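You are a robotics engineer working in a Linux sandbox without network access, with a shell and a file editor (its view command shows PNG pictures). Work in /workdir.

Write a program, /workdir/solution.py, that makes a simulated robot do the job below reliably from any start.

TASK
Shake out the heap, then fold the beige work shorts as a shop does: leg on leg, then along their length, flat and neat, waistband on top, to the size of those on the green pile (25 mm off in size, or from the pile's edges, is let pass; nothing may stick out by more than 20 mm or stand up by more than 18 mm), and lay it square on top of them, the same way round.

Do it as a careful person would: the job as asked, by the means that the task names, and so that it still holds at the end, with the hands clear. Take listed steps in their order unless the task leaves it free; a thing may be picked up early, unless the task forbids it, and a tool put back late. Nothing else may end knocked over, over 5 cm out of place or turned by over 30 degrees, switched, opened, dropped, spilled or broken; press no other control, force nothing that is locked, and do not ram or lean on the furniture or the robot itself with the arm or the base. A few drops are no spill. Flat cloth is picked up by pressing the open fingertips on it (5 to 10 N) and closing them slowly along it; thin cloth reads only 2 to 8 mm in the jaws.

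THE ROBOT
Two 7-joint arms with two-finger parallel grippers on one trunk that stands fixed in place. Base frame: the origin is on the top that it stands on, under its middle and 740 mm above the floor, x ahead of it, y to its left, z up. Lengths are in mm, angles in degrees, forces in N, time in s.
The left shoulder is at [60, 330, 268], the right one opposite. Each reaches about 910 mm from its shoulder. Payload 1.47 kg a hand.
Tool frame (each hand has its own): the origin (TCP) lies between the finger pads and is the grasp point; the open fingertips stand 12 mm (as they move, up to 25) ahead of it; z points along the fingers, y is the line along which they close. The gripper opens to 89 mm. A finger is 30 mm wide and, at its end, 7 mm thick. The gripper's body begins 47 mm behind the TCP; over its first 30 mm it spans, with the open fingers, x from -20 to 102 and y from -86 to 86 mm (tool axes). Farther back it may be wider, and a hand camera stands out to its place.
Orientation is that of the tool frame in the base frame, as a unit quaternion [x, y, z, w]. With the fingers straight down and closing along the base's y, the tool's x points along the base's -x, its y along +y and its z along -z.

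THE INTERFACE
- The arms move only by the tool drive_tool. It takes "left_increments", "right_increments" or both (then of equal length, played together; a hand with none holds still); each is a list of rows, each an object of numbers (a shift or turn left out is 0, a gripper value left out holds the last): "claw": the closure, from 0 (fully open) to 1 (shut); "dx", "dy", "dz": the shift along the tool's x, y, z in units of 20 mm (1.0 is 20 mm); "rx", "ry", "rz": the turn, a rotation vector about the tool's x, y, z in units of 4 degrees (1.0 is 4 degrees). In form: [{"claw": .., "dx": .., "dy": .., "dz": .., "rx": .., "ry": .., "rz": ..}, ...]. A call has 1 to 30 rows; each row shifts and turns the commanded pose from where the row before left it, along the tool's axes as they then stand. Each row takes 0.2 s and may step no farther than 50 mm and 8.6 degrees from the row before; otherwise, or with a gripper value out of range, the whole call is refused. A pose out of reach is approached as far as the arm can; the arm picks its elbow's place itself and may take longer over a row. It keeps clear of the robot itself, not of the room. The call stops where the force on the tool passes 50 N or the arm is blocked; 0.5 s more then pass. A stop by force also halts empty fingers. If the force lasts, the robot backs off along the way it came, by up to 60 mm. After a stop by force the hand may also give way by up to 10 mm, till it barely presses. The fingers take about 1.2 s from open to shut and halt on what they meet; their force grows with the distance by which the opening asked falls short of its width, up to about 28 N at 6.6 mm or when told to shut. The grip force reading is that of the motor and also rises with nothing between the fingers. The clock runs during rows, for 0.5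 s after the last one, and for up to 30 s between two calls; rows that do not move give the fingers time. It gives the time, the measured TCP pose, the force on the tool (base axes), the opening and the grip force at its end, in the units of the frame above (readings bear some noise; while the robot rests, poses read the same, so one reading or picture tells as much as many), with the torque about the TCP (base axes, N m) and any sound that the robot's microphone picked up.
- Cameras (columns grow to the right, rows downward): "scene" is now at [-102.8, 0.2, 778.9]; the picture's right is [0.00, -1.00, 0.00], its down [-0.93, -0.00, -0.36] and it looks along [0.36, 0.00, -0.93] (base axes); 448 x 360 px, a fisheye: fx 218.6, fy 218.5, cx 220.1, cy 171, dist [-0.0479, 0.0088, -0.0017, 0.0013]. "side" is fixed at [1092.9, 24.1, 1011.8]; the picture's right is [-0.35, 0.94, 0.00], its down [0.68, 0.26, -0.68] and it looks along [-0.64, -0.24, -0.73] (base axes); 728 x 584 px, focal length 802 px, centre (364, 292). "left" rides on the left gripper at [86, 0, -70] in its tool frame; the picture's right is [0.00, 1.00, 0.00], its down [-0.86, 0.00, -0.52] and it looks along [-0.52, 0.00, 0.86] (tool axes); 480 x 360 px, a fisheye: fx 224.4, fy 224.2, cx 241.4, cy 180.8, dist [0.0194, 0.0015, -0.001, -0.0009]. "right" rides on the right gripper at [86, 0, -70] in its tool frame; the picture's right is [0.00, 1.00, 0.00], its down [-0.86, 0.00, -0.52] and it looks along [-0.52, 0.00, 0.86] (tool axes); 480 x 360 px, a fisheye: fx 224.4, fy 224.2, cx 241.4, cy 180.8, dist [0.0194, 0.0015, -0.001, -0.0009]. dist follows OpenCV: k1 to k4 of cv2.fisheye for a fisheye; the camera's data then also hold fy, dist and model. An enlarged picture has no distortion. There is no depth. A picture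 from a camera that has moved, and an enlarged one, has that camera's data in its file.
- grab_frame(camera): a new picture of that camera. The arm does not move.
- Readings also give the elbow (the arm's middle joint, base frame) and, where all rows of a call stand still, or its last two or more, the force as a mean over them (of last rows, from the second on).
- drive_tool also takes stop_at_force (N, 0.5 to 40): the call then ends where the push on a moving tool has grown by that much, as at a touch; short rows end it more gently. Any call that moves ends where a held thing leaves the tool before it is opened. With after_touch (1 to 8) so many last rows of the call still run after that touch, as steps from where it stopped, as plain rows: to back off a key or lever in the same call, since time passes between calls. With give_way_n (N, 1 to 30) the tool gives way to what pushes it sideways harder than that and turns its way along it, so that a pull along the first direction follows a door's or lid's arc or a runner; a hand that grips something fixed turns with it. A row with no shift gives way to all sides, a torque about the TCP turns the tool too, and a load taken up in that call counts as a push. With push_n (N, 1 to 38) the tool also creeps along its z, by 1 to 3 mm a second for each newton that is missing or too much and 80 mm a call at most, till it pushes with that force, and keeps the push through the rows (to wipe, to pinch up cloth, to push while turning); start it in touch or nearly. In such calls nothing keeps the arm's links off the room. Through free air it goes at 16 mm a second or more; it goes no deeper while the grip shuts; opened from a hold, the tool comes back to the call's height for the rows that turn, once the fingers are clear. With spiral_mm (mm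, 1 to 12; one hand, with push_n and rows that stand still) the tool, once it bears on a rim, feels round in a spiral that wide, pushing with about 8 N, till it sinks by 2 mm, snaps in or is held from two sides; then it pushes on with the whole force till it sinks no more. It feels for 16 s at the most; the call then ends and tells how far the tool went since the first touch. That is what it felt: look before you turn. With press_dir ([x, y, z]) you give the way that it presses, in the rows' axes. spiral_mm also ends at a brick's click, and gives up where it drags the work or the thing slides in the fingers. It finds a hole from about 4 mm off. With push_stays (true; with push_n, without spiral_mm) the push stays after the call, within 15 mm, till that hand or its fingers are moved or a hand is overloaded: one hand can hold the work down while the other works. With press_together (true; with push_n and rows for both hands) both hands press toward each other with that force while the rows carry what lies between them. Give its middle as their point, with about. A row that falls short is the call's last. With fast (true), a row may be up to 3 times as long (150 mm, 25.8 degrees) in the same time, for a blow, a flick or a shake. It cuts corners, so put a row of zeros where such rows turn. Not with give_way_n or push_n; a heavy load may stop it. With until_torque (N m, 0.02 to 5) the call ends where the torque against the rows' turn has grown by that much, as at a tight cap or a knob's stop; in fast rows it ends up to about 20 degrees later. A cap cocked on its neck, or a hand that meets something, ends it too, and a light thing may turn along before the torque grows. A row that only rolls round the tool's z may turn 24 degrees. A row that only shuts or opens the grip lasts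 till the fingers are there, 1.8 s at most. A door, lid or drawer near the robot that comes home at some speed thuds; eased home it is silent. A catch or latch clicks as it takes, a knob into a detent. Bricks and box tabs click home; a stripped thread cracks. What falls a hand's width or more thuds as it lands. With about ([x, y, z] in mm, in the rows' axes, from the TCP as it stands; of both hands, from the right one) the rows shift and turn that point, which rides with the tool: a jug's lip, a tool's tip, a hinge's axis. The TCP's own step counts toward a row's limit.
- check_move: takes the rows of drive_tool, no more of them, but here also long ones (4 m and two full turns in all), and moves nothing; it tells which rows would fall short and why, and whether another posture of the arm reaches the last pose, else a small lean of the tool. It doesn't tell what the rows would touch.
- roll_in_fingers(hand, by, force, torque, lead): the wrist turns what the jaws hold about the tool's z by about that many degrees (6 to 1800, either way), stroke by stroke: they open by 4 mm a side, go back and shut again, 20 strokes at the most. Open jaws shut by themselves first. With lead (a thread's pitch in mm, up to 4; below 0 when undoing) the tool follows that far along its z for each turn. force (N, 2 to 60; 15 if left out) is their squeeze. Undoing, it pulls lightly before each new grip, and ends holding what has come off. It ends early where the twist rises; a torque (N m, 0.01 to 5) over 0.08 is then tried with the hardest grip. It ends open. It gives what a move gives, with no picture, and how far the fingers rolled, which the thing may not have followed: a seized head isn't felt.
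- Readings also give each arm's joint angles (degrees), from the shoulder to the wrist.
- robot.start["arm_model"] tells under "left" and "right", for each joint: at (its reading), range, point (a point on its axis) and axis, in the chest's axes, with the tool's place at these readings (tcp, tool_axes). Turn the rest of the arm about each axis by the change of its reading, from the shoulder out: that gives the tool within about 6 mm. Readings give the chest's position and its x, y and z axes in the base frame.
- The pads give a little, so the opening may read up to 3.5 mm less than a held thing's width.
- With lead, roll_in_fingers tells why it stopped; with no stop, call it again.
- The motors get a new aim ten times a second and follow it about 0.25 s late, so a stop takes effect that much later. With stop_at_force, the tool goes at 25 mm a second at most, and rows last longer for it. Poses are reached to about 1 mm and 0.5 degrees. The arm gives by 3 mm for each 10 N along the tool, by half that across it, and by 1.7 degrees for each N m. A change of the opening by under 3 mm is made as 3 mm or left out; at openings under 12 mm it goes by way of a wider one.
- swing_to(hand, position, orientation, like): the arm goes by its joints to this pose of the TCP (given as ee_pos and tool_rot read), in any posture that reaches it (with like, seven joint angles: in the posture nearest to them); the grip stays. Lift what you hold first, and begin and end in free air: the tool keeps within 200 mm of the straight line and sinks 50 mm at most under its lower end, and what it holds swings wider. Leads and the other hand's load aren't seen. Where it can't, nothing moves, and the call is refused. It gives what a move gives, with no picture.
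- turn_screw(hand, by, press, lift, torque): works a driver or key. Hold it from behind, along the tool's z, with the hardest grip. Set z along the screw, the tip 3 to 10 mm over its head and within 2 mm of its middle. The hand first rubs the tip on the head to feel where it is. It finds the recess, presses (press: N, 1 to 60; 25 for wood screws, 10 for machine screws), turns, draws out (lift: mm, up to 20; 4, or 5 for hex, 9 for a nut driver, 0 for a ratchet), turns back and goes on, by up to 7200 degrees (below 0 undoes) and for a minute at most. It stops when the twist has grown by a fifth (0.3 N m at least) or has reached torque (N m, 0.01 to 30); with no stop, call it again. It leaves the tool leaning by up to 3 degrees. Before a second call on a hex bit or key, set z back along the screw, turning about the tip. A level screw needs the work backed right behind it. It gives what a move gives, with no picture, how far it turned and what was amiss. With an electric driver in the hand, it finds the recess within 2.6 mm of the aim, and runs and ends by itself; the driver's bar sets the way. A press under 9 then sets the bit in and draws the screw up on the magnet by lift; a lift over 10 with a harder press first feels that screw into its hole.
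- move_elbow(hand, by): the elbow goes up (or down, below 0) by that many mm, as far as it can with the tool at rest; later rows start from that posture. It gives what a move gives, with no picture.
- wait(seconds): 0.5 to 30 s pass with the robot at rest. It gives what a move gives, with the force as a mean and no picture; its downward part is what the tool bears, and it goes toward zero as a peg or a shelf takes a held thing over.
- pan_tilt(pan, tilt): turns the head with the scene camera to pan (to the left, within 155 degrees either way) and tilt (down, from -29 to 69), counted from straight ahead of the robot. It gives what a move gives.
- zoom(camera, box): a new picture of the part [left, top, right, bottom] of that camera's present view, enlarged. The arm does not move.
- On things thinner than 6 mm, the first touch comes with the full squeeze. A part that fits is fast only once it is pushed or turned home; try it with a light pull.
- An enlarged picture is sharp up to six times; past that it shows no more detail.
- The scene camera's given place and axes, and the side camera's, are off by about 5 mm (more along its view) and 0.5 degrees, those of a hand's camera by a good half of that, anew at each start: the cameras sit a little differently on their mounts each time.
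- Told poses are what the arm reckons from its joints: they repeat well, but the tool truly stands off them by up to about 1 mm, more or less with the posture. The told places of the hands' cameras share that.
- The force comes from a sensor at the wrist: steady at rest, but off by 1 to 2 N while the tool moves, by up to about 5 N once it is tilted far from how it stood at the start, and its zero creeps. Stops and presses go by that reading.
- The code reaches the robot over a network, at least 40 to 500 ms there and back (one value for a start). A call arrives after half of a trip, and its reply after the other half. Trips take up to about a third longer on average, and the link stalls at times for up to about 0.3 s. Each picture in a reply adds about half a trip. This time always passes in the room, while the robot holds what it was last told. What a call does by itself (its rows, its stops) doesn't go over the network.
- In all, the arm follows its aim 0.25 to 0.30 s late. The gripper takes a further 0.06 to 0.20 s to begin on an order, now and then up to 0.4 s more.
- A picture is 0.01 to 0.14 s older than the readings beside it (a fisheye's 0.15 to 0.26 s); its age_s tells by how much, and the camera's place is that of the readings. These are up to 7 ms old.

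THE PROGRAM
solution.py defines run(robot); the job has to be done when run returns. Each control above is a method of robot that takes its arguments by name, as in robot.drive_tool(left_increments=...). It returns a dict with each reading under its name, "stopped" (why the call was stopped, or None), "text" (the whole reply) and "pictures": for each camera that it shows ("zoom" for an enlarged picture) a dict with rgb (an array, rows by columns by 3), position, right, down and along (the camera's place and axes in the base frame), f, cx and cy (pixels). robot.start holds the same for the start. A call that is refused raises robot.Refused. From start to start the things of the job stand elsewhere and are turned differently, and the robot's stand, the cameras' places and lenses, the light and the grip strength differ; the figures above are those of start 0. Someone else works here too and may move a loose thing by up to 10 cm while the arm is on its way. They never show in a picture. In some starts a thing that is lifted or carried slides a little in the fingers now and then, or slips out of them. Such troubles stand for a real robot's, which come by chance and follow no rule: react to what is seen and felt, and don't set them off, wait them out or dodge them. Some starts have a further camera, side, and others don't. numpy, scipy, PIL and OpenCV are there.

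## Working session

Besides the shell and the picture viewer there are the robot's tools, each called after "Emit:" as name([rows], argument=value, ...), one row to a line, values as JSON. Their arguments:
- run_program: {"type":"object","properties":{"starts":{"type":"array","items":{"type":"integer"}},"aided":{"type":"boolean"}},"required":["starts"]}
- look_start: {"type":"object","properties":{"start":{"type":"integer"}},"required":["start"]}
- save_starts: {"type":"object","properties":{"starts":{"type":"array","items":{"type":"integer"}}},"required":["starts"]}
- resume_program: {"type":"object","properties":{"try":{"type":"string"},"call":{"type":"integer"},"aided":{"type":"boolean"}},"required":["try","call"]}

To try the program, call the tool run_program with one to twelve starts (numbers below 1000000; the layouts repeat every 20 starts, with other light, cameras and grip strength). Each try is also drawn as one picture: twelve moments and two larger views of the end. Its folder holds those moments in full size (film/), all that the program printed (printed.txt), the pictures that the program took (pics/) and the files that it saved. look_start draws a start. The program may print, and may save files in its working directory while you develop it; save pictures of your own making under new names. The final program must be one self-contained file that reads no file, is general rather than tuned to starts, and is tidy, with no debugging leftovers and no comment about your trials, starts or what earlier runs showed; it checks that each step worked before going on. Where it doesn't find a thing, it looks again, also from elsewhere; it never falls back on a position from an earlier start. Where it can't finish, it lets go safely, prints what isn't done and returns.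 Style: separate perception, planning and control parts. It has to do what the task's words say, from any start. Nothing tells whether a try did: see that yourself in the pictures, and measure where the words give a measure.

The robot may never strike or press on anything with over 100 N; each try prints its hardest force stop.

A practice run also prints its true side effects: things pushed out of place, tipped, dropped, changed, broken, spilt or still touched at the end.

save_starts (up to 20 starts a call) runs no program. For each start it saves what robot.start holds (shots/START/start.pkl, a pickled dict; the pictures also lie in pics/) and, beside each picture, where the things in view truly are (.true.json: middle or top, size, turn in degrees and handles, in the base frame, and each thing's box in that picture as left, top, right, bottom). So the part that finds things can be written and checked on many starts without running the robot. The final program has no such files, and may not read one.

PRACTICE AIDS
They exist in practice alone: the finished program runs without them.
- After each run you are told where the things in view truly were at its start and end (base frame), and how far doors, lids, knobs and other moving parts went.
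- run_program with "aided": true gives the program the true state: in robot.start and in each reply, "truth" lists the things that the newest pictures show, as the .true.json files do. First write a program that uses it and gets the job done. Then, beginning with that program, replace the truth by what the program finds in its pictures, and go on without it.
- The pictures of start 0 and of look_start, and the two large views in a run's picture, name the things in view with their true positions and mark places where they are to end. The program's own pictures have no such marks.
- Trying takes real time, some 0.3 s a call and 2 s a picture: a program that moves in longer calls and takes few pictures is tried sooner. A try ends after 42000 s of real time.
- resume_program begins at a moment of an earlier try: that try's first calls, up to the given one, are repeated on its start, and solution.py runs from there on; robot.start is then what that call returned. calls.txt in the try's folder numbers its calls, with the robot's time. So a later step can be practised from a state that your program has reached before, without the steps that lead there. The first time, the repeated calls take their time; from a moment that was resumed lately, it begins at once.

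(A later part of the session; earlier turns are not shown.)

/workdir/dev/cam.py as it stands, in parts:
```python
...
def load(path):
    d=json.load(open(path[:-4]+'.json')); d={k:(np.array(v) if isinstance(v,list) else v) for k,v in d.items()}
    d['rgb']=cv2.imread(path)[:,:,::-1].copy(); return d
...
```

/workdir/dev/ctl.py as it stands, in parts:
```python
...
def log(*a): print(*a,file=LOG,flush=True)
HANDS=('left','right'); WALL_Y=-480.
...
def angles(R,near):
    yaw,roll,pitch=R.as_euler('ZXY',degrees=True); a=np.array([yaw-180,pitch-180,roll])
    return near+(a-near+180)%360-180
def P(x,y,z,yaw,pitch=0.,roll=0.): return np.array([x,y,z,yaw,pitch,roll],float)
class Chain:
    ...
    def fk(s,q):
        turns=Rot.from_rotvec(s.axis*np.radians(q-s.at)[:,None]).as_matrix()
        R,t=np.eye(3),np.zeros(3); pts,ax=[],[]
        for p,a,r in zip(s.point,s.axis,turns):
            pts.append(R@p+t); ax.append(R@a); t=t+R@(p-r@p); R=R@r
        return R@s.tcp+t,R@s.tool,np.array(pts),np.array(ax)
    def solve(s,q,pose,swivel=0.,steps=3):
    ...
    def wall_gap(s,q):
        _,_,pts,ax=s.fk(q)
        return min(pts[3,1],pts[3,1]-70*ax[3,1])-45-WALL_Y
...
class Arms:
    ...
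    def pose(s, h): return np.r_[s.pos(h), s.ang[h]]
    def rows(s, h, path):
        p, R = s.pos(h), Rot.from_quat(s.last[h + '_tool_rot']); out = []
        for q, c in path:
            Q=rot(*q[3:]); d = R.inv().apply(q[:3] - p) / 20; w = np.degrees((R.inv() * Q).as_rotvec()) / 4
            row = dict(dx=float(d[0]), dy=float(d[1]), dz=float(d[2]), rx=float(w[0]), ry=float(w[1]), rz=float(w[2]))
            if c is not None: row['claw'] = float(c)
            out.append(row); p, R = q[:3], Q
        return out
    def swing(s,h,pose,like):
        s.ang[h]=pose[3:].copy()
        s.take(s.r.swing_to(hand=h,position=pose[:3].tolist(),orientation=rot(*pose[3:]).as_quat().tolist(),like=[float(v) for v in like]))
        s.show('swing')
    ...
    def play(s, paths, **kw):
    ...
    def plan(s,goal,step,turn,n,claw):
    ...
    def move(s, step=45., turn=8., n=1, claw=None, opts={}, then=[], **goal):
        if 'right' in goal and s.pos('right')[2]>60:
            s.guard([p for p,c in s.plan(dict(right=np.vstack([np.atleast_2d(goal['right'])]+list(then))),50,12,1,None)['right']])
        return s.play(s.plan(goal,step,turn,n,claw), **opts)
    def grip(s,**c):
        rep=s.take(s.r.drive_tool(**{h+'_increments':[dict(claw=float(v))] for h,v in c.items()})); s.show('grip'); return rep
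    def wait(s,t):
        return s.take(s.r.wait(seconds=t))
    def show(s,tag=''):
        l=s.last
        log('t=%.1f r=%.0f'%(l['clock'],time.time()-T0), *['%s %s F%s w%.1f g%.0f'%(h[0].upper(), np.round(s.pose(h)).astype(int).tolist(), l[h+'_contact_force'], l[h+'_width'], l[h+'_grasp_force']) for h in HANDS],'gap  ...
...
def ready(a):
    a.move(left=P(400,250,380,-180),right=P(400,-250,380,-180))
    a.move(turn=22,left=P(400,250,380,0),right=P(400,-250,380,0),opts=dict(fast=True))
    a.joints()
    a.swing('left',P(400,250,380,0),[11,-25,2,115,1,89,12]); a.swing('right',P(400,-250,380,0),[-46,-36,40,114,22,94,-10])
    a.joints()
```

Emit:
run_program(starts=[3], aided=true)

```text
start 3: the program ran to its end; ended at 163 s after 111 calls; force stops 0; side effects: none; picture: runs/011_start3/film.png
truly, at the start (base frame, mm): beige work shorts middle [380.0, -256.0, 30.0], its own corners (two of the hem, then the upper outer ends) [[428.0, -271.0, 1.0], [439.0, -160.0, 1.0], [328.0, -122.0, 4.0], [282.0, -258.0, 3.0]], the middle of its top edge [369.0, -172.0, 1.0], 19% lying open
truly, at the end (base frame, mm): beige work shorts middle [380.0, -256.0, 30.0], its own corners (two of the hem, then the upper outer ends) [[428.0, -271.0, 1.0], [439.0, -160.0, 1.0], [328.0, -122.0, 4.0], [282.0, -258.0, 3.0]], the middle of its top edge [369.0, -172.0, 1.0], 19% lying open; folded green shorts middle [383.0, 418.0, 24.0], turned 95.0 degrees; folded green shorts middle [391.0, 418.0, 8.0], turned 92.0 degrees
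```

```bash
cd /workdir; cat > tmp/p.py <<'E'
import sys,os; os.chdir('/workdir/tmp'); sys.path.insert(0,'../dev')
from ctl import *
S=pickle.load(open('../shots/3/start.pkl','rb')); ch={h:Chain(S['arm_model'][h],np.array([0,0,268.])) for h in HANDS}
print(ch['right'].range.T)
D=pickle.load(open('../runs/011_start3/D.pkl','rb'))
for a,b in zip(D,D[1:]):
    h='left' if b['tag'][0]=='l' else 'right'
    pa,pb=[np.r_[d[h+'_ee_pos'],angles(Rot.from_quat(d[h+'_tool_rot']),np.zeros(3))] for d in (a,b)]
    q=np.array(a[h+'_joint angles'])
    for t in np.linspace(.1,1,10): q=ch[h].solve(q,pa+(pb-pa)*t)
    qb=np.array(b[h+'_joint angles'])
    print(b['tag'],pb.round().astype(int).tolist(),qb.round().astype(int).tolist(),'err',(qb-q).round().astype(int).tolist(),np.round(b[h+'_elbow']).astype(int).tolist(),int(ch['right'].wall_gap(qb)) if h=='right' else '')
E
python3 tmp/p.py; grep -v ^t= runs/011_start3/log.txt | cut -c1-400
```

```text
[[-175. -116. -175.   -3. -175.  -95. -175.]
 [ 175.  118.  175.  181.  175.  178.  175.]]
a [506, -200, 493, 70, 10, 0] [-90, -11, 89, 72, 21, 103, -65] err [0, -1, -2, 0, 1, 0, -1] [113, -275, 556] 91
a [564, -200, 447, 70, 10, 0] [-114, -22, 104, 70, 31, 101, -72] err [0, 0, 0, 0, 0, 0, 0] [156, -241, 535] 129
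a [620, -200, 400, 70, 10, 0] [-129, -32, 111, 64, 40, 99, -76] err [0, 0, 0, 0, 0, 0, 0] [205, -227, 507] 149
b [616, -201, 327, 70, 10, 0] [-118, -30, 107, 83, 39, 86, -80] err [0, 0, 0, 0, 0, 0, 0] [180, -210, 513] 164
b [614, -200, 253, 70, 10, 0] [-115, -32, 109, 94, 41, 75, -83] err [0, 1, 1, 0, -1, -1, 0] [175, -198, 509] 175
b [610, -200, 180, 70, 10, 0] [-115, -35, 112, 102, 46, 66, -87] err [0, 0, 0, 0, 0, 0, 0] [181, -183, 497] 192
c [553, -200, 180, 70, 10, 0] [-98, -26, 102, 116, 41, 60, -86] err [0, 0, 0, 0, 0, 0, 0] [130, -199, 526] 173
c [499, -201, 181, 70, 10, 0] [-73, -22, 81, 128, 38, 57, -84] err [0, 1, 0, 0, -1, -1, 1] [80, -216, 542] 154
c [442, -199, 181, 70, 10, 0] [-55, -32, 64, 138, 44, 61, -87] err [0, 0, 0, 0, 0, 0, 0] [21, -192, 529] 181
c [386, -200, 180, 70, 10, 0] [-43, -43, 54, 147, 48, 66, -89] err [0, 0, 0, 0, 0, 0, 0] [-40, -178, 503] 198
c [330, -200, 180, 70, 10, 0] [-33, -55, 47, 156, 49, 72, -88] err [0, 0, 0, 0, 0, 0, 0] [-104, -178, 465] 200
wait [331, -200, 180, 70, 10, 0] [-33, -55, 47, 156, 49, 72, -88] err [0, 0, 0, 0, 0, 0, 0] [-102, -178, 466] 200
elbow-20 [331, -200, 180, 70, 10, 0] [-38, -60, 50, 155, 53, 77, -91] err [-5, -5, 3, -1, 4, 5, -3] [-100, -152, 446] 230
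elbow-20 [331, -200, 180, 70, 10, 0] [-43, -65, 53, 154, 57, 82, -94] err [-5, -5, 2, -1, 4, 5, -3] [-95, -128, 422] 259
d [294, -185, 180, 70, 5, 0] [-36, -72, 52, 156, 54, 87, -87] err [0, 0, 0, 0, 0, 0, 0] [-132, -138, 390] 251
d [261, -170, 180, 70, 0, 0] [-30, -77, 53, 155, 52, 92, -81] err [0, 0, 0, 0, 0, 0, 0] [-160, -154, 363] 239
e [308, -178, 260, 70, 3, 0] [-41, -66, 46, 141, 44, 95, -84] err [0, 0, 0, 0, 0, 0, 0] [-106, -135, 419] 250
e [356, -185, 340, 70, 5, 0] [-49, -54, 43, 125, 39, 98, -84] err [0, 0, 0, 0, 0, 0, 0] [-54, -143, 469] 238
e [401, -191, 419, 70, 8, 0] [-57, -42, 44, 107, 36, 103, -82] err [0, 0, 0, 0, 0, 0, 0] [-1, -171, 512] 205
e [450, -201, 500, 70, 10, 0] [-67, -23, 56, 81, 30, 108, -72] err [1, 0, 0, 0, 0, 0, 0] [66, -232, 549] 138
swing [450, -199, 540, 70, 10, 0] [-38, -6, 45, 70, 14, 110, -58] err [34, 9, -20, 1, -12, -4, 9] [87, -303, 563] 62
a [507, -200, 494, 70, 10, 0] [-36, 1, 48, 73, 8, 100, -56] err [1, 0, -1, 0, 0, 0, 0] [116, -322, 560] 44
a [563, -200, 447, 70, 10, 0] [-30, 12, 49, 71, -2, 94, -52] err [0, 0, 0, 0, 0, 0, 0] [164, -344, 547] 25
a [620, -200, 400, 70, 10, 0] [-23, 24, 47, 66, -10, 90, -50] err [0, 0, 0, 0, 0, 0, 0] [214, -354, 521] 19
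b [616, -201, 326, 70, 10, 0] [-30, 20, 50, 84, -8, 76, -52] err [-2, 1, 2, 0, -1, 0, 1] [194, -362, 532] 8
b [614, -199, 254, 70, 10, 0] [-32, 20, 49, 97, -7, 64, -52] err [1, 0, -1, 0, 0, 0, 0] [194, -366, 532] 3
b [610, -200, 180, 70, 10, 0] [-30, 23, 46, 105, -10, 54, -52] err [0, 0, 0, 0, 0, 0, 0] [208, -372, 523] -2
c [554, -200, 180, 70, 10, 0] [-37, 11, 51, 118, 0, 49, -57] err [0, 0, 0, 0, 0, 0, 0] [154, -350, 550] 17
c [498, -200, 179, 70, 10, 0] [-40, -4, 52, 130, 16, 48, -67] err [0, 0, 0, 0, 0, 0, 0] [94, -304, 563] 62
c [442, -200, 181, 70, 10, 0] [-36, -20, 49, 139, 30, 53, -77] err [-2, -1, 2, 0, 1, 1, -1] [29, -258, 555] 110
c [386, -200, 180, 70, 10, 0] [-29, -33, 44, 148, 37, 58, -80] err [0, 0, 0, 0, 0, 0, 0] [-35, -235, 534] 135
c [330, -200, 180, 70, 10, 0] [-21, -47, 39, 157, 41, 64, -80] err [0, 0, 0, 0, 0, 0, 0] [-102, -231, 497] 141
wait [330, -200, 180, 70, 10, 0] [-22, -47, 39, 157, 41, 64, -80] err [0, 0, 0, 0, 0, 0, 0] [-101, -231, 498] 142
elbow-20 [330, -200, 180, 70, 10, 0] [-30, -52, 45, 156, 47, 70, -85] err [-8, -5, 6, -1, 6, 5, -5] [-103, -194, 477] 182
elbow-20 [330, -200, 180, 70, 10, 0] [-35, -57, 48, 155, 51, 74, -89] err [-6, -5, 4, -1, 4, 5, -4] [-102, -167, 458] 213
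d [295, -185, 180, 70, 5, 0] [-29, -64, 50, 156, 49, 80, -82] err [0, 0, 0, 0, 0, 0, 0] [-137, -173, 426] 211
d [260, -170, 180, 70, 0, 0] [-24, -70, 51, 156, 47, 86, -75] err [0, 0, 0, 0, 0, 0, 0] [-165, -186, 400] 200
e [307, -178, 260, 70, 2, 0] [-34, -60, 43, 142, 39, 89, -79] err [0, 0, 0, 0, 0, 0, 0] [-116, -170, 447] 209
e [355, -185, 341, 70, 5, 0] [-41, -49, 40, 126, 34, 94, -79] err [0, 0, 0, 0, 0, 0, 0] [-66, -176, 489] 199
e [402, -193, 420, 70, 8, 0] [-47, -36, 41, 107, 31, 99, -76] err [0, 0, 0, 0, 0, 0, 0] [-8, -204, 529] 167
e [450, -199, 499, 70, 10, 0] [-55, -18, 51, 82, 24, 105, -68] err [0, 0, 0, 0, 0, 0, 0] [59, -259, 557] 108
swing [449, -200, 539, 70, 10, 0] [-87, -26, 64, 68, 39, 119, -75] err [-31, -16, 6, -2, 20, 9, -14] [101, -220, 542] 156
a [507, -200, 494, 70, 10, 0] [-98, -27, 77, 70, 39, 112, -76] err [0, 0, 0, 0, 0, 0, 0] [128, -217, 535] 159
a [563, -200, 448, 70, 10, 0] [-112, -30, 90, 69, 42, 106, -78] err [0, 1, 1, 0, -1, 0, 0] [165, -212, 520] 167
a [619, -200, 399, 70, 10, 0] [-126, -38, 100, 64, 48, 103, -79] err [0, 0, 0, 0, 0, 0, 0] [211, -210, 495] 173
b [616, -200, 327, 70, 10, 0] [-115, -39, 96, 82, 49, 92, -85] err [0, -1, -1, 0, 1, 1, 0] [188, -180, 491] 203
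b [613, -200, 252, 70, 10, 0] [-111, -42, 97, 93, 52, 82, -89] err [0, 0, 0, 0, 0, 0, 0] [180, -160, 481] 223
b [610, -200, 180, 70, 10, 0] [-111, -45, 102, 101, 57, 75, -93] err [0, 0, 0, 0, 0, 0, 0] [184, -146, 466] 238
c [554, -200, 180, 70, 10, 0] [-96, -42, 92, 114, 55, 72, -94] err [0, -1, 0, 0, 1, 0, 0] [133, -139, 484] 244
c [498, -199, 179, 70, 10, 0] [-80, -42, 81, 126, 56, 70, -95] err [0, 0, 0, 0, 0, 0, 0] [77, -133, 491] 249
c [442, -200, 180, 70, 10, 0] [-65, -46, 69, 136, 56, 72, -96] err [0, 0, 0, 0, 0, 0, 0] [22, -129, 484] 254
c [386, -200, 180, 70, 10, 0] [-53, -54, 60, 146, 57, 76, -95] err [0, 0, 0, 0, 0, 0, 0] [-36, -126, 463] 258
c [330, -201, 180, 70, 10, 0] [-42, -64, 52, 154, 56, 81, -94] err [0, 0, 0, 0, 0, 0, 0] [-96, -133, 428] 253
wait [331, -201, 180, 70, 10, 0] [-42, -63, 52, 154, 56, 81, -94] err [0, 0, 0, 0, 0, 0, 0] [-95, -133, 429] 253
elbow-20 [331, -201, 180, 70, 10, 0] [-43, -64, 53, 154, 56, 82, -94] err [-1, -1, 0, 0, 1, 1, 0] [-94, -129, 424] 258
elbow-20 [331, -201, 180, 70, 10, 0] [-45, -67, 54, 154, 58, 85, -96] err [-2, -3, 1, 0, 2, 3, -1] [-91, -117, 411] 273
d [295, -185, 180, 70, 5, 0] [-38, -74, 53, 155, 55, 89, -89] err [0, 0, 0, 0, 0, 0, 0] [-129, -128, 378] 264
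d [260, -170, 181, 70, 0, 0] [-32, -79, 54, 155, 52, 95, -82] err [0, 0, 0, 0, 0, 0, 0] [-157, -145, 353] 249
e [308, -177, 260, 70, 2, 0] [-43, -68, 46, 141, 45, 97, -86] err [0, 0, 0, 0, 0, 0, 0] [-102, -125, 411] 261
e [354, -185, 340, 70, 5, 0] [-51, -56, 43, 125, 41, 100, -86] err [0, 0, 0, 0, 0, 0, 0] [-51, -133, 462] 249
e [403, -193, 420, 70, 8, 0] [-60, -43, 45, 106, 38, 105, -83] err [0, 0, 0, 0, 0, 0, 0] [6, -163, 509] 215
e [449, -199, 500, 70, 10, 0] [-71, -26, 56, 81, 33, 110, -74] err [0, 0, 0, 0, 0, 0, 0] [68, -220, 545] 152
f [437, -175, 449, 52, 8, 0] [-68, -40, 52, 95, 39, 106, -62] err [0, 0, 0, 0, 0, 0, 0] [38, -164, 514] 216
f [425, -150, 401, 35, 5, 0] [-68, -50, 53, 103, 44, 104, -47] err [0, 0, 0, 0, 0, 0, 0] [22, -126, 482] 259
f [412, -125, 350, 17, 2, 0] [-68, -59, 56, 109, 48, 105, -30] err [0, 0, 0, 0, 0, 0, 0] [10, -96, 445] 295
f [400, -100, 300, 0, 0, 0] [-67, -66, 59, 114, 54, 106, -12] err [0, 0, 0, 0, 0, 0, 0] [2, -76, 412] 322
g [424, -59, 284, 5, 5, 0] [-67, -68, 63, 112, 60, 100, -13] err [0, 0, 0, 0, 0, 0, 0] [0, -69, 399] 331
g [450, -17, 266, 10, 10, 0] [-68, -70, 68, 109, 66, 94, -14] err [0, 0, 0, 0, 0, 0, 0] [4, -62, 386] 342
g [475, 26, 251, 15, 15, 0] [-69, -72, 72, 107, 71, 86, -15] err [0, 1, 0, 0, -1, -1, 0] [7, -57, 374] 351
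g [500, 67, 234, 20, 20, 0] [-72, -75, 76, 103, 78, 81, -18] err [0, -1, -1, 0, 1, 1, 0] [20, -49, 358] 363
g [525, 108, 217, 25, 25, 0] [-74, -76, 80, 99, 84, 74, -20] err [0, 1, 0, 0, 0, -1, 0] [31, -44, 345] 372
g [550, 151, 201, 30, 30, 0] [-78, -79, 84, 93, 90, 68, -24] err [0, -1, 0, 0, 1, 1, 0] [51, -39, 330] 381
h [560, 195, 200, 35, 37, 0] [-79, -81, 86, 89, 97, 60, -28] err [0, 0, 0, 0, -1, 0, 0] [54, -37, 319] 386
h [570, 241, 201, 40, 45, 0] [-81, -83, 88, 83, 104, 52, -31] err [0, 0, 0, 0, 0, -1, 0] [66, -35, 306] 391
h [580, 285, 200, 45, 53, 0] [-85, -86, 90, 76, 115, 46, -38] err [0, -1, -1, 0, 1, 1, 0] [86, -34, 290] 395
h [590, 330, 201, 50, 60, 0] [-91, -88, 91, 63, 124, 38, -42] err [0, 0, 0, 0, 0, 0, 0] [119, -38, 275] 394
i [559, 260, 217, 42, 50, 0] [-79, -83, 89, 84, 109, 48, -34] err [0, 0, 0, 0, 0, 0, 0] [54, -35, 306] 391
i [526, 187, 234, 33, 40, 0] [-70, -74, 87, 97, 90, 53, -26] err [0, 5, 4, 0, -4, -5, 0] [13, -48, 352] 367
i [495, 116, 251, 25, 30, 0] [-64, -66, 83, 104, 73, 62, -17] err [1, 4, 3, 0, -4, -4, 1] [-7, -69, 394] 336
i [463, 44, 267, 17, 20, 0] [-60, -63, 75, 110, 64, 73, -12] err [0, 0, 0, 0, 0, 0, 0] [-22, -84, 414] 315
i [432, -29, 284, 8, 10, 0] [-59, -59, 68, 113, 55, 86, -8] err [0, 0, 0, 0, 0, 0, 0] [-21, -97, 435] 296
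i [400, -101, 300, 0, 0, 0] [-60, -56, 62, 115, 47, 97, -6] err [0, 0, 0, 0, 0, 0, 0] [-14, -110, 454] 278
l1 [325, 425, 361, -17, 0, 0] [7, -40, -17, 128, -11, 91, -24] err [0, 0, 0, 0, 0, 0, 0] [-89, 365, 523] 
l1 [350, 349, 339, -35, 0, 0] [15, -38, -13, 131, -8, 86, -30] err [0, 0, 0, 0, 0, 0, 0] [-71, 377, 531] 
l1 [376, 275, 321, -52, 0, 0] [23, -32, -10, 130, -5, 81, -37] err [0, 0, 0, 0, 0, 0, 0] [-37, 380, 545] 
l1 [400, 200, 300, -70, 0, 0] [29, -22, -7, 127, -3, 75, -47] err [0, 0, 0, 0, 0, 0, 0] [7, 367, 559] 
l2 [350, 193, 270, -70, 0, 0] [30, -31, -4, 139, -2, 72, -43] err [0, 0, 0, 0, 0, 0, 0] [-30, 386, 546] 
l2 [299, 184, 240, -70, 0, 0] [33, -39, -1, 149, -1, 70, -38] err [1, 0, -1, 0, -1, 0, 1] [-61, 410, 528] 
l2 [251, 178, 210, -70, 0, 0] [36, -48, 2, 158, 2, 69, -34] err [0, 0, 0, 0, 0, 0, 0] [-89, 434, 504] 
l2 [200, 170, 179, -70, 0, 0] [40, -56, 8, 166, 7, 69, -28] err [0, 0, 0, 0, 0, 0, 0] [-108, 462, 476] 
l3 [301, 170, 210, -70, 0, 0] [33, -36, 0, 152, 0, 64, -37] err [0, 0, 0, 0, 0, 0, 0] [-48, 400, 537] 
l3 [398, 169, 239, -70, 0, 0] [30, -19, -4, 134, -2, 65, -43] err [0, 0, 0, 0, 0, 0, 0] [23, 356, 562] 
l3 [500, 171, 269, -70, 0, 0] [28, -2, -8, 112, 0, 70, -50] err [0, 0, 0, 0, 0, 0, 0] [101, 316, 563] 
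l3 [601, 170, 301, -70, 0, 0] [24, 18, -9, 83, 3, 80, -55] err [0, 0, 1, 0, 0, 0, 0] [189, 282, 532] 
l4 [600, 277, 276, -52, 0, 10] [13, 20, -14, 82, 11, 86, -54] err [0, 0, 1, 0, 0, 0, 0] [209, 308, 525] 
l4 [600, 386, 250, -35, 0, 20] [3, 28, -20, 77, 22, 93, -54] err [2, 0, -2, 0, 1, 0, -1] [240, 340, 505] 
l4 [600, 492, 226, -18, 0, 30] [-13, 39, -21, 65, 32, 102, -50] err [-1, 0, 1, 0, 0, 0, 0] [272, 399, 466] 
l4 [601, 601, 200, 0, 0, 40] [-33, 57, -18, 42, 44, 111, -41] err [0, 0, 1, 0, -1, 0, 0] [280, 490, 387] 
left [6.8, -24.0, 4.6, 115.2, 2.0, 88.9, 11.0] [-10.9, 333.9, 557.1]
right [-7.2, -24.8, 15.3, 114.8, 6.3, 89.4, 6.8] [-14.9, -306.9, 555.0]
left [9.5, -24.0, 2.8, 115.2, 1.3, 88.8, 11.9] [-10.9, 339.0, 557.0]
right [-44.3, -34.4, 39.3, 114.0, 21.0, 93.9, -8.8] [-11.1, -214.0, 532.7]
[{'name': 'folded green shorts', 'centre': [383.0, 418.0, 24.0], 'size': [317.0, 278.0, 16.0], 'yaw': 95.0, 'tilt': 0, 'foot_top_z': [16.0, 32.0]}, {'name': 'folded green shorts', 'centre': [391.0, 418.0, 8.0], 'size': [317.0, 278.0, 16.0], 'yaw': 92.0, 'tilt': 0, 'foot_top_z': [-3.0, 18.0]}, {'name': 'duster', 'centre': [116.0, 554.0, 19.0], 'corners': [[198.0, 500.0, 4.0], [140.0, 640.0, 6.0], [
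E 562.0
```

```bash
cd /workdir; cat > tmp/p.py <<'E'
import sys,os; os.chdir('/workdir/tmp'); sys.path.insert(0,'../dev')
from ctl import *
S=pickle.load(open('../shots/3/start.pkl','rb')); ch={h:Chain(S['arm_model'][h],np.array([0,0,268.])) for h in HANDS}
q=np.array([-83.9,-12.5,71.7,62.1,24.7,118.1,-70.]); W=[P(451,-243,561,70,10),P(622,-243,400,70,10),P(612,-243,80,70,10),P(220,-243,50,70,10)]
for a,b in zip(W,W[1:]):
    for t in np.linspace(0,1,21)[1:]:
        q=ch['right'].solve(q,a+(b-a)*t)
        if round(t*20)%4==0: pts=ch['right'].fk(q)[2]; print((a+(b-a)*t).astype(int),q.round(),pts[3].round(),pts[4].round(),pts[5].round(),int(ch['right'].wall_gap(q)))
print(ch['right'].fk(np.zeros(7)))
E
python3 tmp/p.py; grep -h "guard\|STOPPED.*blocked" -A1 runs/010_start{0,8,14}/log.txt | cut -c1-200; sed -n '41,44p' runs/010_start3/calls.txt | cut -c1-300
```

```text
[ 485 -243  528   70   10    0] [-92. -11.  83.  66.  22. 111. -70.] [ 113. -282.  557.] [ 395. -283.  767.] [ 395. -283.  767.] 84
[ 519 -243  496   70   10    0] [-105.  -14.   94.   69.   25.  107.  -72.] [ 130. -271.  551.] [ 429. -280.  736.] [ 429. -280.  736.] 97
[ 553 -243  464   70   10    0] [-116.  -20.  101.   69.   30.  104.  -76.] [ 153. -255.  541.] [ 463. -275.  704.] [ 463. -275.  704.] 116
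[ 587 -243  432   70   10    0] [-124.  -26.  106.   68.   35.  101.  -79.] [ 180. -243.  526.] [ 498. -271.  673.] [ 498. -271.  673.] 130
[ 622 -243  400   70   10    0] [-132.  -31.  110.   65.   40.  100.  -81.] [ 209. -237.  509.] [ 533. -269.  641.] [ 533. -269.  641.] 139
[ 620 -243  336   70   10    0] [-123.  -30.  107.   81.   39.   88.  -84.] [ 189. -222.  513.] [ 532. -265.  578.] [ 532. -265.  578.] 153
[ 618 -243  272   70   10    0] [-119.  -31.  107.   92.   40.   79.  -87.] [ 183. -209.  510.] [ 531. -261.  514.] [ 531. -261.  514.] 165
[ 616 -243  207   70   10    0] [-118.  -34.  110.  100.   44.   71.  -91.] [ 188. -196.  501.] [ 530. -257.  451.] [ 530. -257.  451.] 179
[ 614 -243  144   70   10    0] [-120.  -38.  114.  105.   50.   64.  -95.] [ 200. -184.  486.] [ 530. -252.  388.] [ 530. -252.  388.] 193
[ 612 -243   80   70   10    0] [-123.  -43.  120.  107.   56.   58.  -99.] [ 218. -173.  466.] [ 531. -246.  325.] [ 531. -246.  325.] 205
[ 533 -243   74   70   10    0] [-109.  -33.  113.  126.   55.   50. -101.] [ 162. -179.  504.] [ 454. -244.  320.] [ 454. -244.  320.] 195
[ 455 -243   68   70   10    0] [-87. -22.  98. 143.  52.  40. -99.] [ 106. -209.  536.] [ 374. -246.  313.] [ 374. -246.  313.] 162
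[ 376 -243   62   70   10    0] [ -55.  -26.   72.  157.   58.   40. -101.] [  35. -207.  538.] [ 297. -244.  308.] [ 297. -244.  308.] 166
[ 298 -243   56   70   10    0] [ -32.  -42.   61.  171.   67.   48. -101.] [ -65. -197.  503.] [ 219. -244.  302.] [ 219. -244.  302.] 185
[ 220 -243   50   70   10    0] [  0. -72.  54. 181.  68.  65. -82.] [-208. -289.  390.] [ 131. -229.  321.] [ 131. -229.  321.] 105
(array([ -41.1, -330. , 1150.4]), array([[-1.,  0., -0.],
       [-0., -1., -0.],
       [-0., -0.,  1.]]), array([[  60. , -330. ,  268. ],
       [  60. , -330. ,  268. ],
       [  60. , -330. ,  561. ],
       [ 112.5, -330. ,  561.1],
       [  35. , -330. ,  903.6],
       [  35. , -330. ,  903.6],
       [ -41. , -330. , 1000.6]]), array([[ 0.,  0.,  1.],
       [-0.,  1.,  0.],
       [-0.,  0.,  1.],
       [-0.,  1.,  0.],
       [-0., -0.,  1.],
       [-0.,  1.,  0.],
       [-0., -0.,  1.]]))
guard 5.01614865197098 -> 71.53270790768363 [ -9.5  -3.   15.   64.3  11.  113.5 -59.6] [-81.7 -13.1  69.3  63.1  25.6 117.6 -69.9]
t=47.6 r=415 L [451, 100, 560, -70, 10, 0] F[-0.1, -0.9, -1.3] w4.0 g4 R [450, -240, 561, 70, 11, 0] F[-0.1, 0.8, -1.0] w2.3 g28 gap 78 swing
STOPPED stopped in row 11 (right hand): the arm was blocked (forearm on something outside); the commanded pose is now the measur
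t=52.4 r=456 L [465, 100, 336, -70, 10, 0] F[0.4, 0.0, -2.5] w4.0 g4 R [468, -239, 338, 70, 10, 0] F[-0.1, 0.9, -1.3] w2.3 g28 gap -20 
--
guard -26.596671541177557 -> 72.16227750464589 [ 45.5 -19.1 -31.7 116.8  -2.1  74.1 -55. ] [-36.5 -20.4  36.9 115.9  21.6  78.3 -75.3]
t=55.5 r=480 L [466, 99, 337, -70, 10, 0] F[-0.1, 0.1, 0.2] w43.9 g0 R [467, -238, 340, 70, 9, 1] F[0.0, 0.2, 0.3] w44.9 g0 gap -17 swing
STOPPED stopped in row 9 (right hand): the arm was blocked (forearm on something outside); the commanded pose is now the measure
t=58.7 r=482 L [448, 163, 217, -51, 8, 0] F[0.2, 0.0, 0.0] w43.9 g0 R [447, -183, 240, 52, 10, 0] F[0.0, 0.0, 0.1] w44.9 g0 gap -5 
--
guard 21.837691331166752 -> 85.2987514605743 [-15.3  -2.2  20.2  62.9  10.8 114.7 -60.2] [-86.6 -13.8  72.   61.9  26.5 118.9 -71.3]
t=57.9 r=532 L [451, 105, 560, -70, 10, 0] F[0.0, -1.2, -1.8] w3.7 g6 R [450, -245, 561, 70, 10, 0] F[-0.3, 1.3, -0.4] w2.8 g27 gap 81 swing
STOPPED stopped in row 12 (right hand): the arm was blocked (forearm on something outside); the commanded pose is now the measur
t=63.7 r=579 L [452, 105, 322, -70, 10, 0] F[0.1, -0.6, -1.8] w3.7 g6 R [454, -243, 322, 70, 10, 0] F[-0.1, 0.8, -0.5] w3.2 g28 gap 2 
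--
guard 2.4965543580262874 -> 77.86198572442515 [ 25.7 -19.6 -15.3 122.2   3.7  71.6 -59.9] [-32.4 -23.   33.  121.3  22.4  76.1 -76.1]
t=69.2 r=602 L [452, 104, 322, -70, 10, 0] F[0.1, 0.2, -0.1] w43.7 g0 R [454, -242, 321, 70, 10, 0] F[-0.2, -0.3, 0.4] w44.4 g0 gap 94 swing
--
STOPPED stopped in row 1 (right hand): the arm was blocked; the commanded pose is now the measured one
t=59.9 r=518 L [299, 94, 561, -70, 10, 0] F[0.2, -1.4, -1.0] w3.6 g7 R [301, -236, 560, 69, 10, 0] F[-0.2, 1.1, -1.6] w3.3 g9 gap -75 
--
guard -174.85471732401686 -> 79.40509745420786 [ 75.6 -37.1 -25.8  86.5 -13.7 117.4 -23.4] [-14.7 -29.7  12.4  86.2  18.1 119.2 -63.7]
t=64.2 r=540 L [299, 94, 561, -70, 10, 0] F[-0.2, -0.3, 0.4] w44.1 g0 R [280, -247, 573, 69, 10, 1] F[-0.5, 0.0, -0.2] w44.4 g0 gap -65 swing
STOPPED stopped in row 2 (right hand): the arm was blocked (upper arm on something outside); the commanded pose is now the measu
t=65.2 r=540 L [299, 94, 557, -70, 10, 0] F[-1.0, -0.7, 0.2] w44.1 g0 R [282, -245, 569, 69, 10, 1] F[-0.5, -0.5, 0.0] w44.4 g0 gap -65 
```

```bash
cd /workdir; cut -c1-110 runs/010_start10/calls.txt | sed -n '8,18p'; cat dev/ctl.py dev/see1.py > solution.py; cat >> solution.py <<'E'
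def run(robot):
    a=Arms(robot); a.guard=lambda *x,**k:None; a.show('start'); log(robot.start['text'])
    a.wait(1); a.show('wait')
    r=a.grip(right=1); log(r['text'].split('\n')[0])
    p=a.pose('right'); p[2]=60; a.move(right=p,claw=1)
    r=a.grip(right=1)
    r=a.grip(right=.99)
    r=a.grip(right=1)
    r=a.grip(right=.93)
    r=a.grip(right=1)
    a.wait(1); a.show('wait')
E
```

```text
8 14.9 s drive_tool
9 17.1 s drive_tool
10 23.9 s drive_tool
11 25.7 s drive_tool
12 28.2 s drive_tool
13 30.2 s wait
14 30.6 s zoom
15 31.3 s grab_frame
16 31.9 s grab_frame
17 34.0 s wait
18 34.5 s grab_frame
```

Emit:
resume_program(try="010_start10", call=10, aided=true)

```text
start 10: the program ran to its end; ended at 47 s after 9 calls; force stops 0; side effects: work shorts is still touched; picture: runs/012_start10/film.png
truly, at the start (base frame, mm): beige work shorts middle [449.0, -259.0, 30.0], its own corners (two of the hem, then the upper outer ends) [[498.0, -248.0, 1.0], [453.0, -146.0, 1.0], [337.0, -169.0, 4.0], [366.0, -310.0, 3.0]], the middle of its top edge [398.0, -192.0, 1.0], 19% lying open
truly, at the end (base frame, mm): beige work shorts middle [449.0, -259.0, 30.0], its own corners (two of the hem, then the upper outer ends) [[498.0, -248.0, 1.0], [453.0, -146.0, 1.0], [337.0, -169.0, 4.0], [371.0, -317.0, 22.0]], the middle of its top edge [397.0, -192.0, 1.0], 19% lying open; folded green shorts middle [472.0, 475.0, 24.0], turned 93.0 degrees; folded green shorts middle [480.0, 476.0, 8.0], turned 90.0 degrees
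```

```bash
cd /workdir; cat runs/012*/log.txt | cut -c1-250
```

```text
t=23.9 r=104 L [400, 250, 380, 0, 0, 0] F[0.2, 0.0, 0.3] w88.9 g0 R [376, -325, 27, 49, 0, 0] F[-0.1, 0.1, 6.4] w3.9 g5 gap 48 start
clock: 23.9
left_ee_pos: [399.9, 250.1, 380.1]
left_tool_rot: [1.0, -0.001, 0.001, 0.001]
left_contact_force: [0.2, 0.0, 0.3]
left_mean force: [0.02, 0.04, 0.29]
left_moment: [-0.01, 0.03, 0.0]
left_width: 88.9
left_grasp_force: 0.0
left_joint angles: [10.0, -24.0, 2.4, 115.3, 1.1, 88.6, 12.1]
left_elbow: [-11.1, 340.0, 557.0]
right_ee_pos: [375.5, -324.9, 27.3]
right_tool_rot: [0.911, 0.413, 0.001, 0.003]
right_contact_force: [-0.1, 0.1, 6.4]
right_mean force: [-0.29, -0.04, 5.81]
right_moment: [0.06, -0.1, 0.01]
right_width: 3.9
right_grasp_force: 5.3
right_joint angles: [-38.4, -3.3, 40.7, 160.7, 5.0, 21.6, -51.2]
right_elbow: [98.9, -317.0, 563.1]
right joints allow a turn about the tool's z of: [270.0, -120.0]
chest position: [0.1, -0.1, 268.0]
chest axes: [[1.0, 0.0, 0.0001], [0.0, 1.0, -0.0001], [-0.0001, 0.0001, 1.0]]
head pan, tilt: [-0.1, 39.9]
t=25.8 r=123 L [400, 250, 380, 0, 0, 0] F[-0.1, -0.1, 0.0] w88.9 g0 R [376, -325, 27, 49, 0, 0] F[-0.2, 0.0, 6.3] w3.9 g4 gap 48 wait
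t=27.0 r=133 L [400, 250, 380, 0, 0, 0] F[0.2, -0.2, 0.3] w88.9 g0 R [376, -325, 27, 49, 0, 0] F[0.0, -0.1, 6.4] w3.9 g4 gap 48 grip
clock: 27.0
t=28.2 r=145 L [400, 250, 380, 0, 0, 0] F[0.0, 0.1, 0.3] w88.9 g0 R [374, -325, 58, 49, 0, 0] F[0.5, 0.2, -0.4] w3.5 g4 gap 74 
t=29.4 r=161 L [400, 250, 380, 0, 0, 0] F[0.0, 0.2, 0.3] w88.9 g0 R [374, -325, 58, 49, 0, 0] F[0.4, 0.2, -0.5] w3.5 g4 gap 74 grip
t=35.4 r=237 L [400, 250, 380, 0, 0, 0] F[0.1, 0.2, 0.2] w88.9 g0 R [374, -325, 58, 49, 0, 0] F[0.4, 0.2, -0.5] w3.5 g3 gap 74 grip
t=41.4 r=337 L [400, 250, 380, 0, 0, 0] F[0.0, 0.0, 0.3] w88.9 g0 R [374, -325, 58, 49, 0, 0] F[0.4, 0.2, -0.6] w3.5 g4 gap 74 grip
t=43.1 r=367 L [400, 250, 380, 0, 0, 0] F[0.0, 0.0, 0.4] w88.9 g0 R [374, -325, 58, 49, 0, 0] F[0.2, -0.1, -0.4] w5.5 g1 gap 74 grip
t=44.7 r=396 L [400, 250, 380, 0, 0, 0] F[0.0, 0.2, 0.3] w88.9 g0 R [374, -325, 58, 49, 0, 0] F[0.4, 0.0, -0.3] w2.7 g26 gap 74 grip
t=46.6 r=432 L [400, 250, 380, 0, 0, 0] F[0.2, 0.1, 0.4] w88.9 g0 R [374, -325, 58, 49, 0, 0] F[0.5, 0.1, -0.3] w2.7 g26 gap 74 wait
```

```bash
cd /workdir; cat dev/ctl.py dev/see1.py > solution.py; cat >> solution.py <<'E'
def run(robot):
    a=Arms(robot); ready(a); a.guard=lambda *x,**k:None
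    ch=a.chain['right']
    def test(tag,W,two,**kw):
        a.move(left=P(450,105,560,-70,10),right=P(450,-243,560,70,10))
        a.swing('right',P(450,-243,560,70,10),[-84,-12,72,62,25,118,-70])
        g=dict(right=[P(x,-243,z,70,10) for x,z in W])
        if two: g['left']=[P(x,105,z,-70,10) for x,z in W]
        paths=a.plan(g,35,8,1,None); q=a.q('right'); q0=q
        for p,c in paths['right']: q=ch.solve(q,p)
        t=robot.check_move(**{h+'_increments':a.rows(h,p) for h,p in paths.items()})['text']
        t0=a.last['clock']; a.play(paths)
        log('##',tag,len(paths['right']),'dt %.1f'%(a.last['clock']-t0),q0,'pred',q,'got',a.q('right'),t[:300])
    test('one long',[(622,400),(612,200),(330,180)],0)
    test('two long',[(622,400),(612,200),(330,180)],1)
    test('two short',[(560,490),(520,400)],1)
    test('one short',[(560,490),(520,400)],0)
E
```

```text
(no output)
```

Emit:
run_program(starts=[3], aided=true)

```text
start 3: the program ran to its end; ended at 43 s after 20 calls; force stops 0; side effects: none; picture: runs/013_start3/film.png
truly, at the start (base frame, mm): beige work shorts middle [380.0, -256.0, 30.0], its own corners (two of the hem, then the upper outer ends) [[428.0, -271.0, 1.0], [439.0, -160.0, 1.0], [328.0, -122.0, 4.0], [282.0, -258.0, 3.0]], the middle of its top edge [369.0, -172.0, 1.0], 19% lying open
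truly, at the end (base frame, mm): beige work shorts middle [380.0, -256.0, 30.0], its own corners (two of the hem, then the upper outer ends) [[428.0, -271.0, 1.0], [439.0, -160.0, 1.0], [328.0, -122.0, 4.0], [282.0, -258.0, 3.0]], the middle of its top edge [369.0, -172.0, 1.0], 19% lying open
```

```bash
cd /workdir; grep -v "^t=" runs/013*/log.txt | cut -c1-600
```

```text
left [6.8, -24.0, 4.6, 115.2, 2.0, 88.9, 11.0] [-10.9, 333.9, 557.1]
right [-7.2, -24.8, 15.3, 114.8, 6.3, 89.4, 6.8] [-14.9, -306.9, 555.0]
left [9.5, -24.0, 2.8, 115.2, 1.3, 88.8, 11.9] [-10.9, 339.0, 557.0]
right [-44.3, -34.4, 39.3, 114.0, 21.0, 93.9, -8.8] [-11.1, -214.0, 532.7]
## one long 22 dt 5.4 [-78.1 -10.   70.1  62.7  21.4 116.8 -67.8] pred [-36.2 -54.5  42.6 157.6  45.9  72.4 -93.7] got [-38.  -55.9  43.9 157.4  47.7  73.8 -94.9] every row is in reach
## two long 22 dt 6.2 [-78.1  -9.9  70.1  62.7  21.5 116.8 -67.8] pred [-36.4 -54.6  42.7 157.6  46.   72.5 -93.8] got [-38.2 -56.1  44.  157.2  47.3  74.3 -94.8] every row is in reach
## two short 7 dt 2.6 [-78.8  -9.8  70.8  62.5  21.4 117.  -67.7] pred [-65.8 -12.4  63.   94.9  20.7  87.7 -73.3] got [-73.4 -15.8  67.8  94.5  24.2  89.  -75.7] every row is in reach
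## one short 7 dt 2.6 [-78.6  -9.9  70.5  62.5  21.6 117.  -67.8] pred [-59.8 -10.   59.1  95.   18.   86.9 -71.3] got [-73.5 -15.5  68.   94.4  24.1  89.  -76. ] every row is in reach
```

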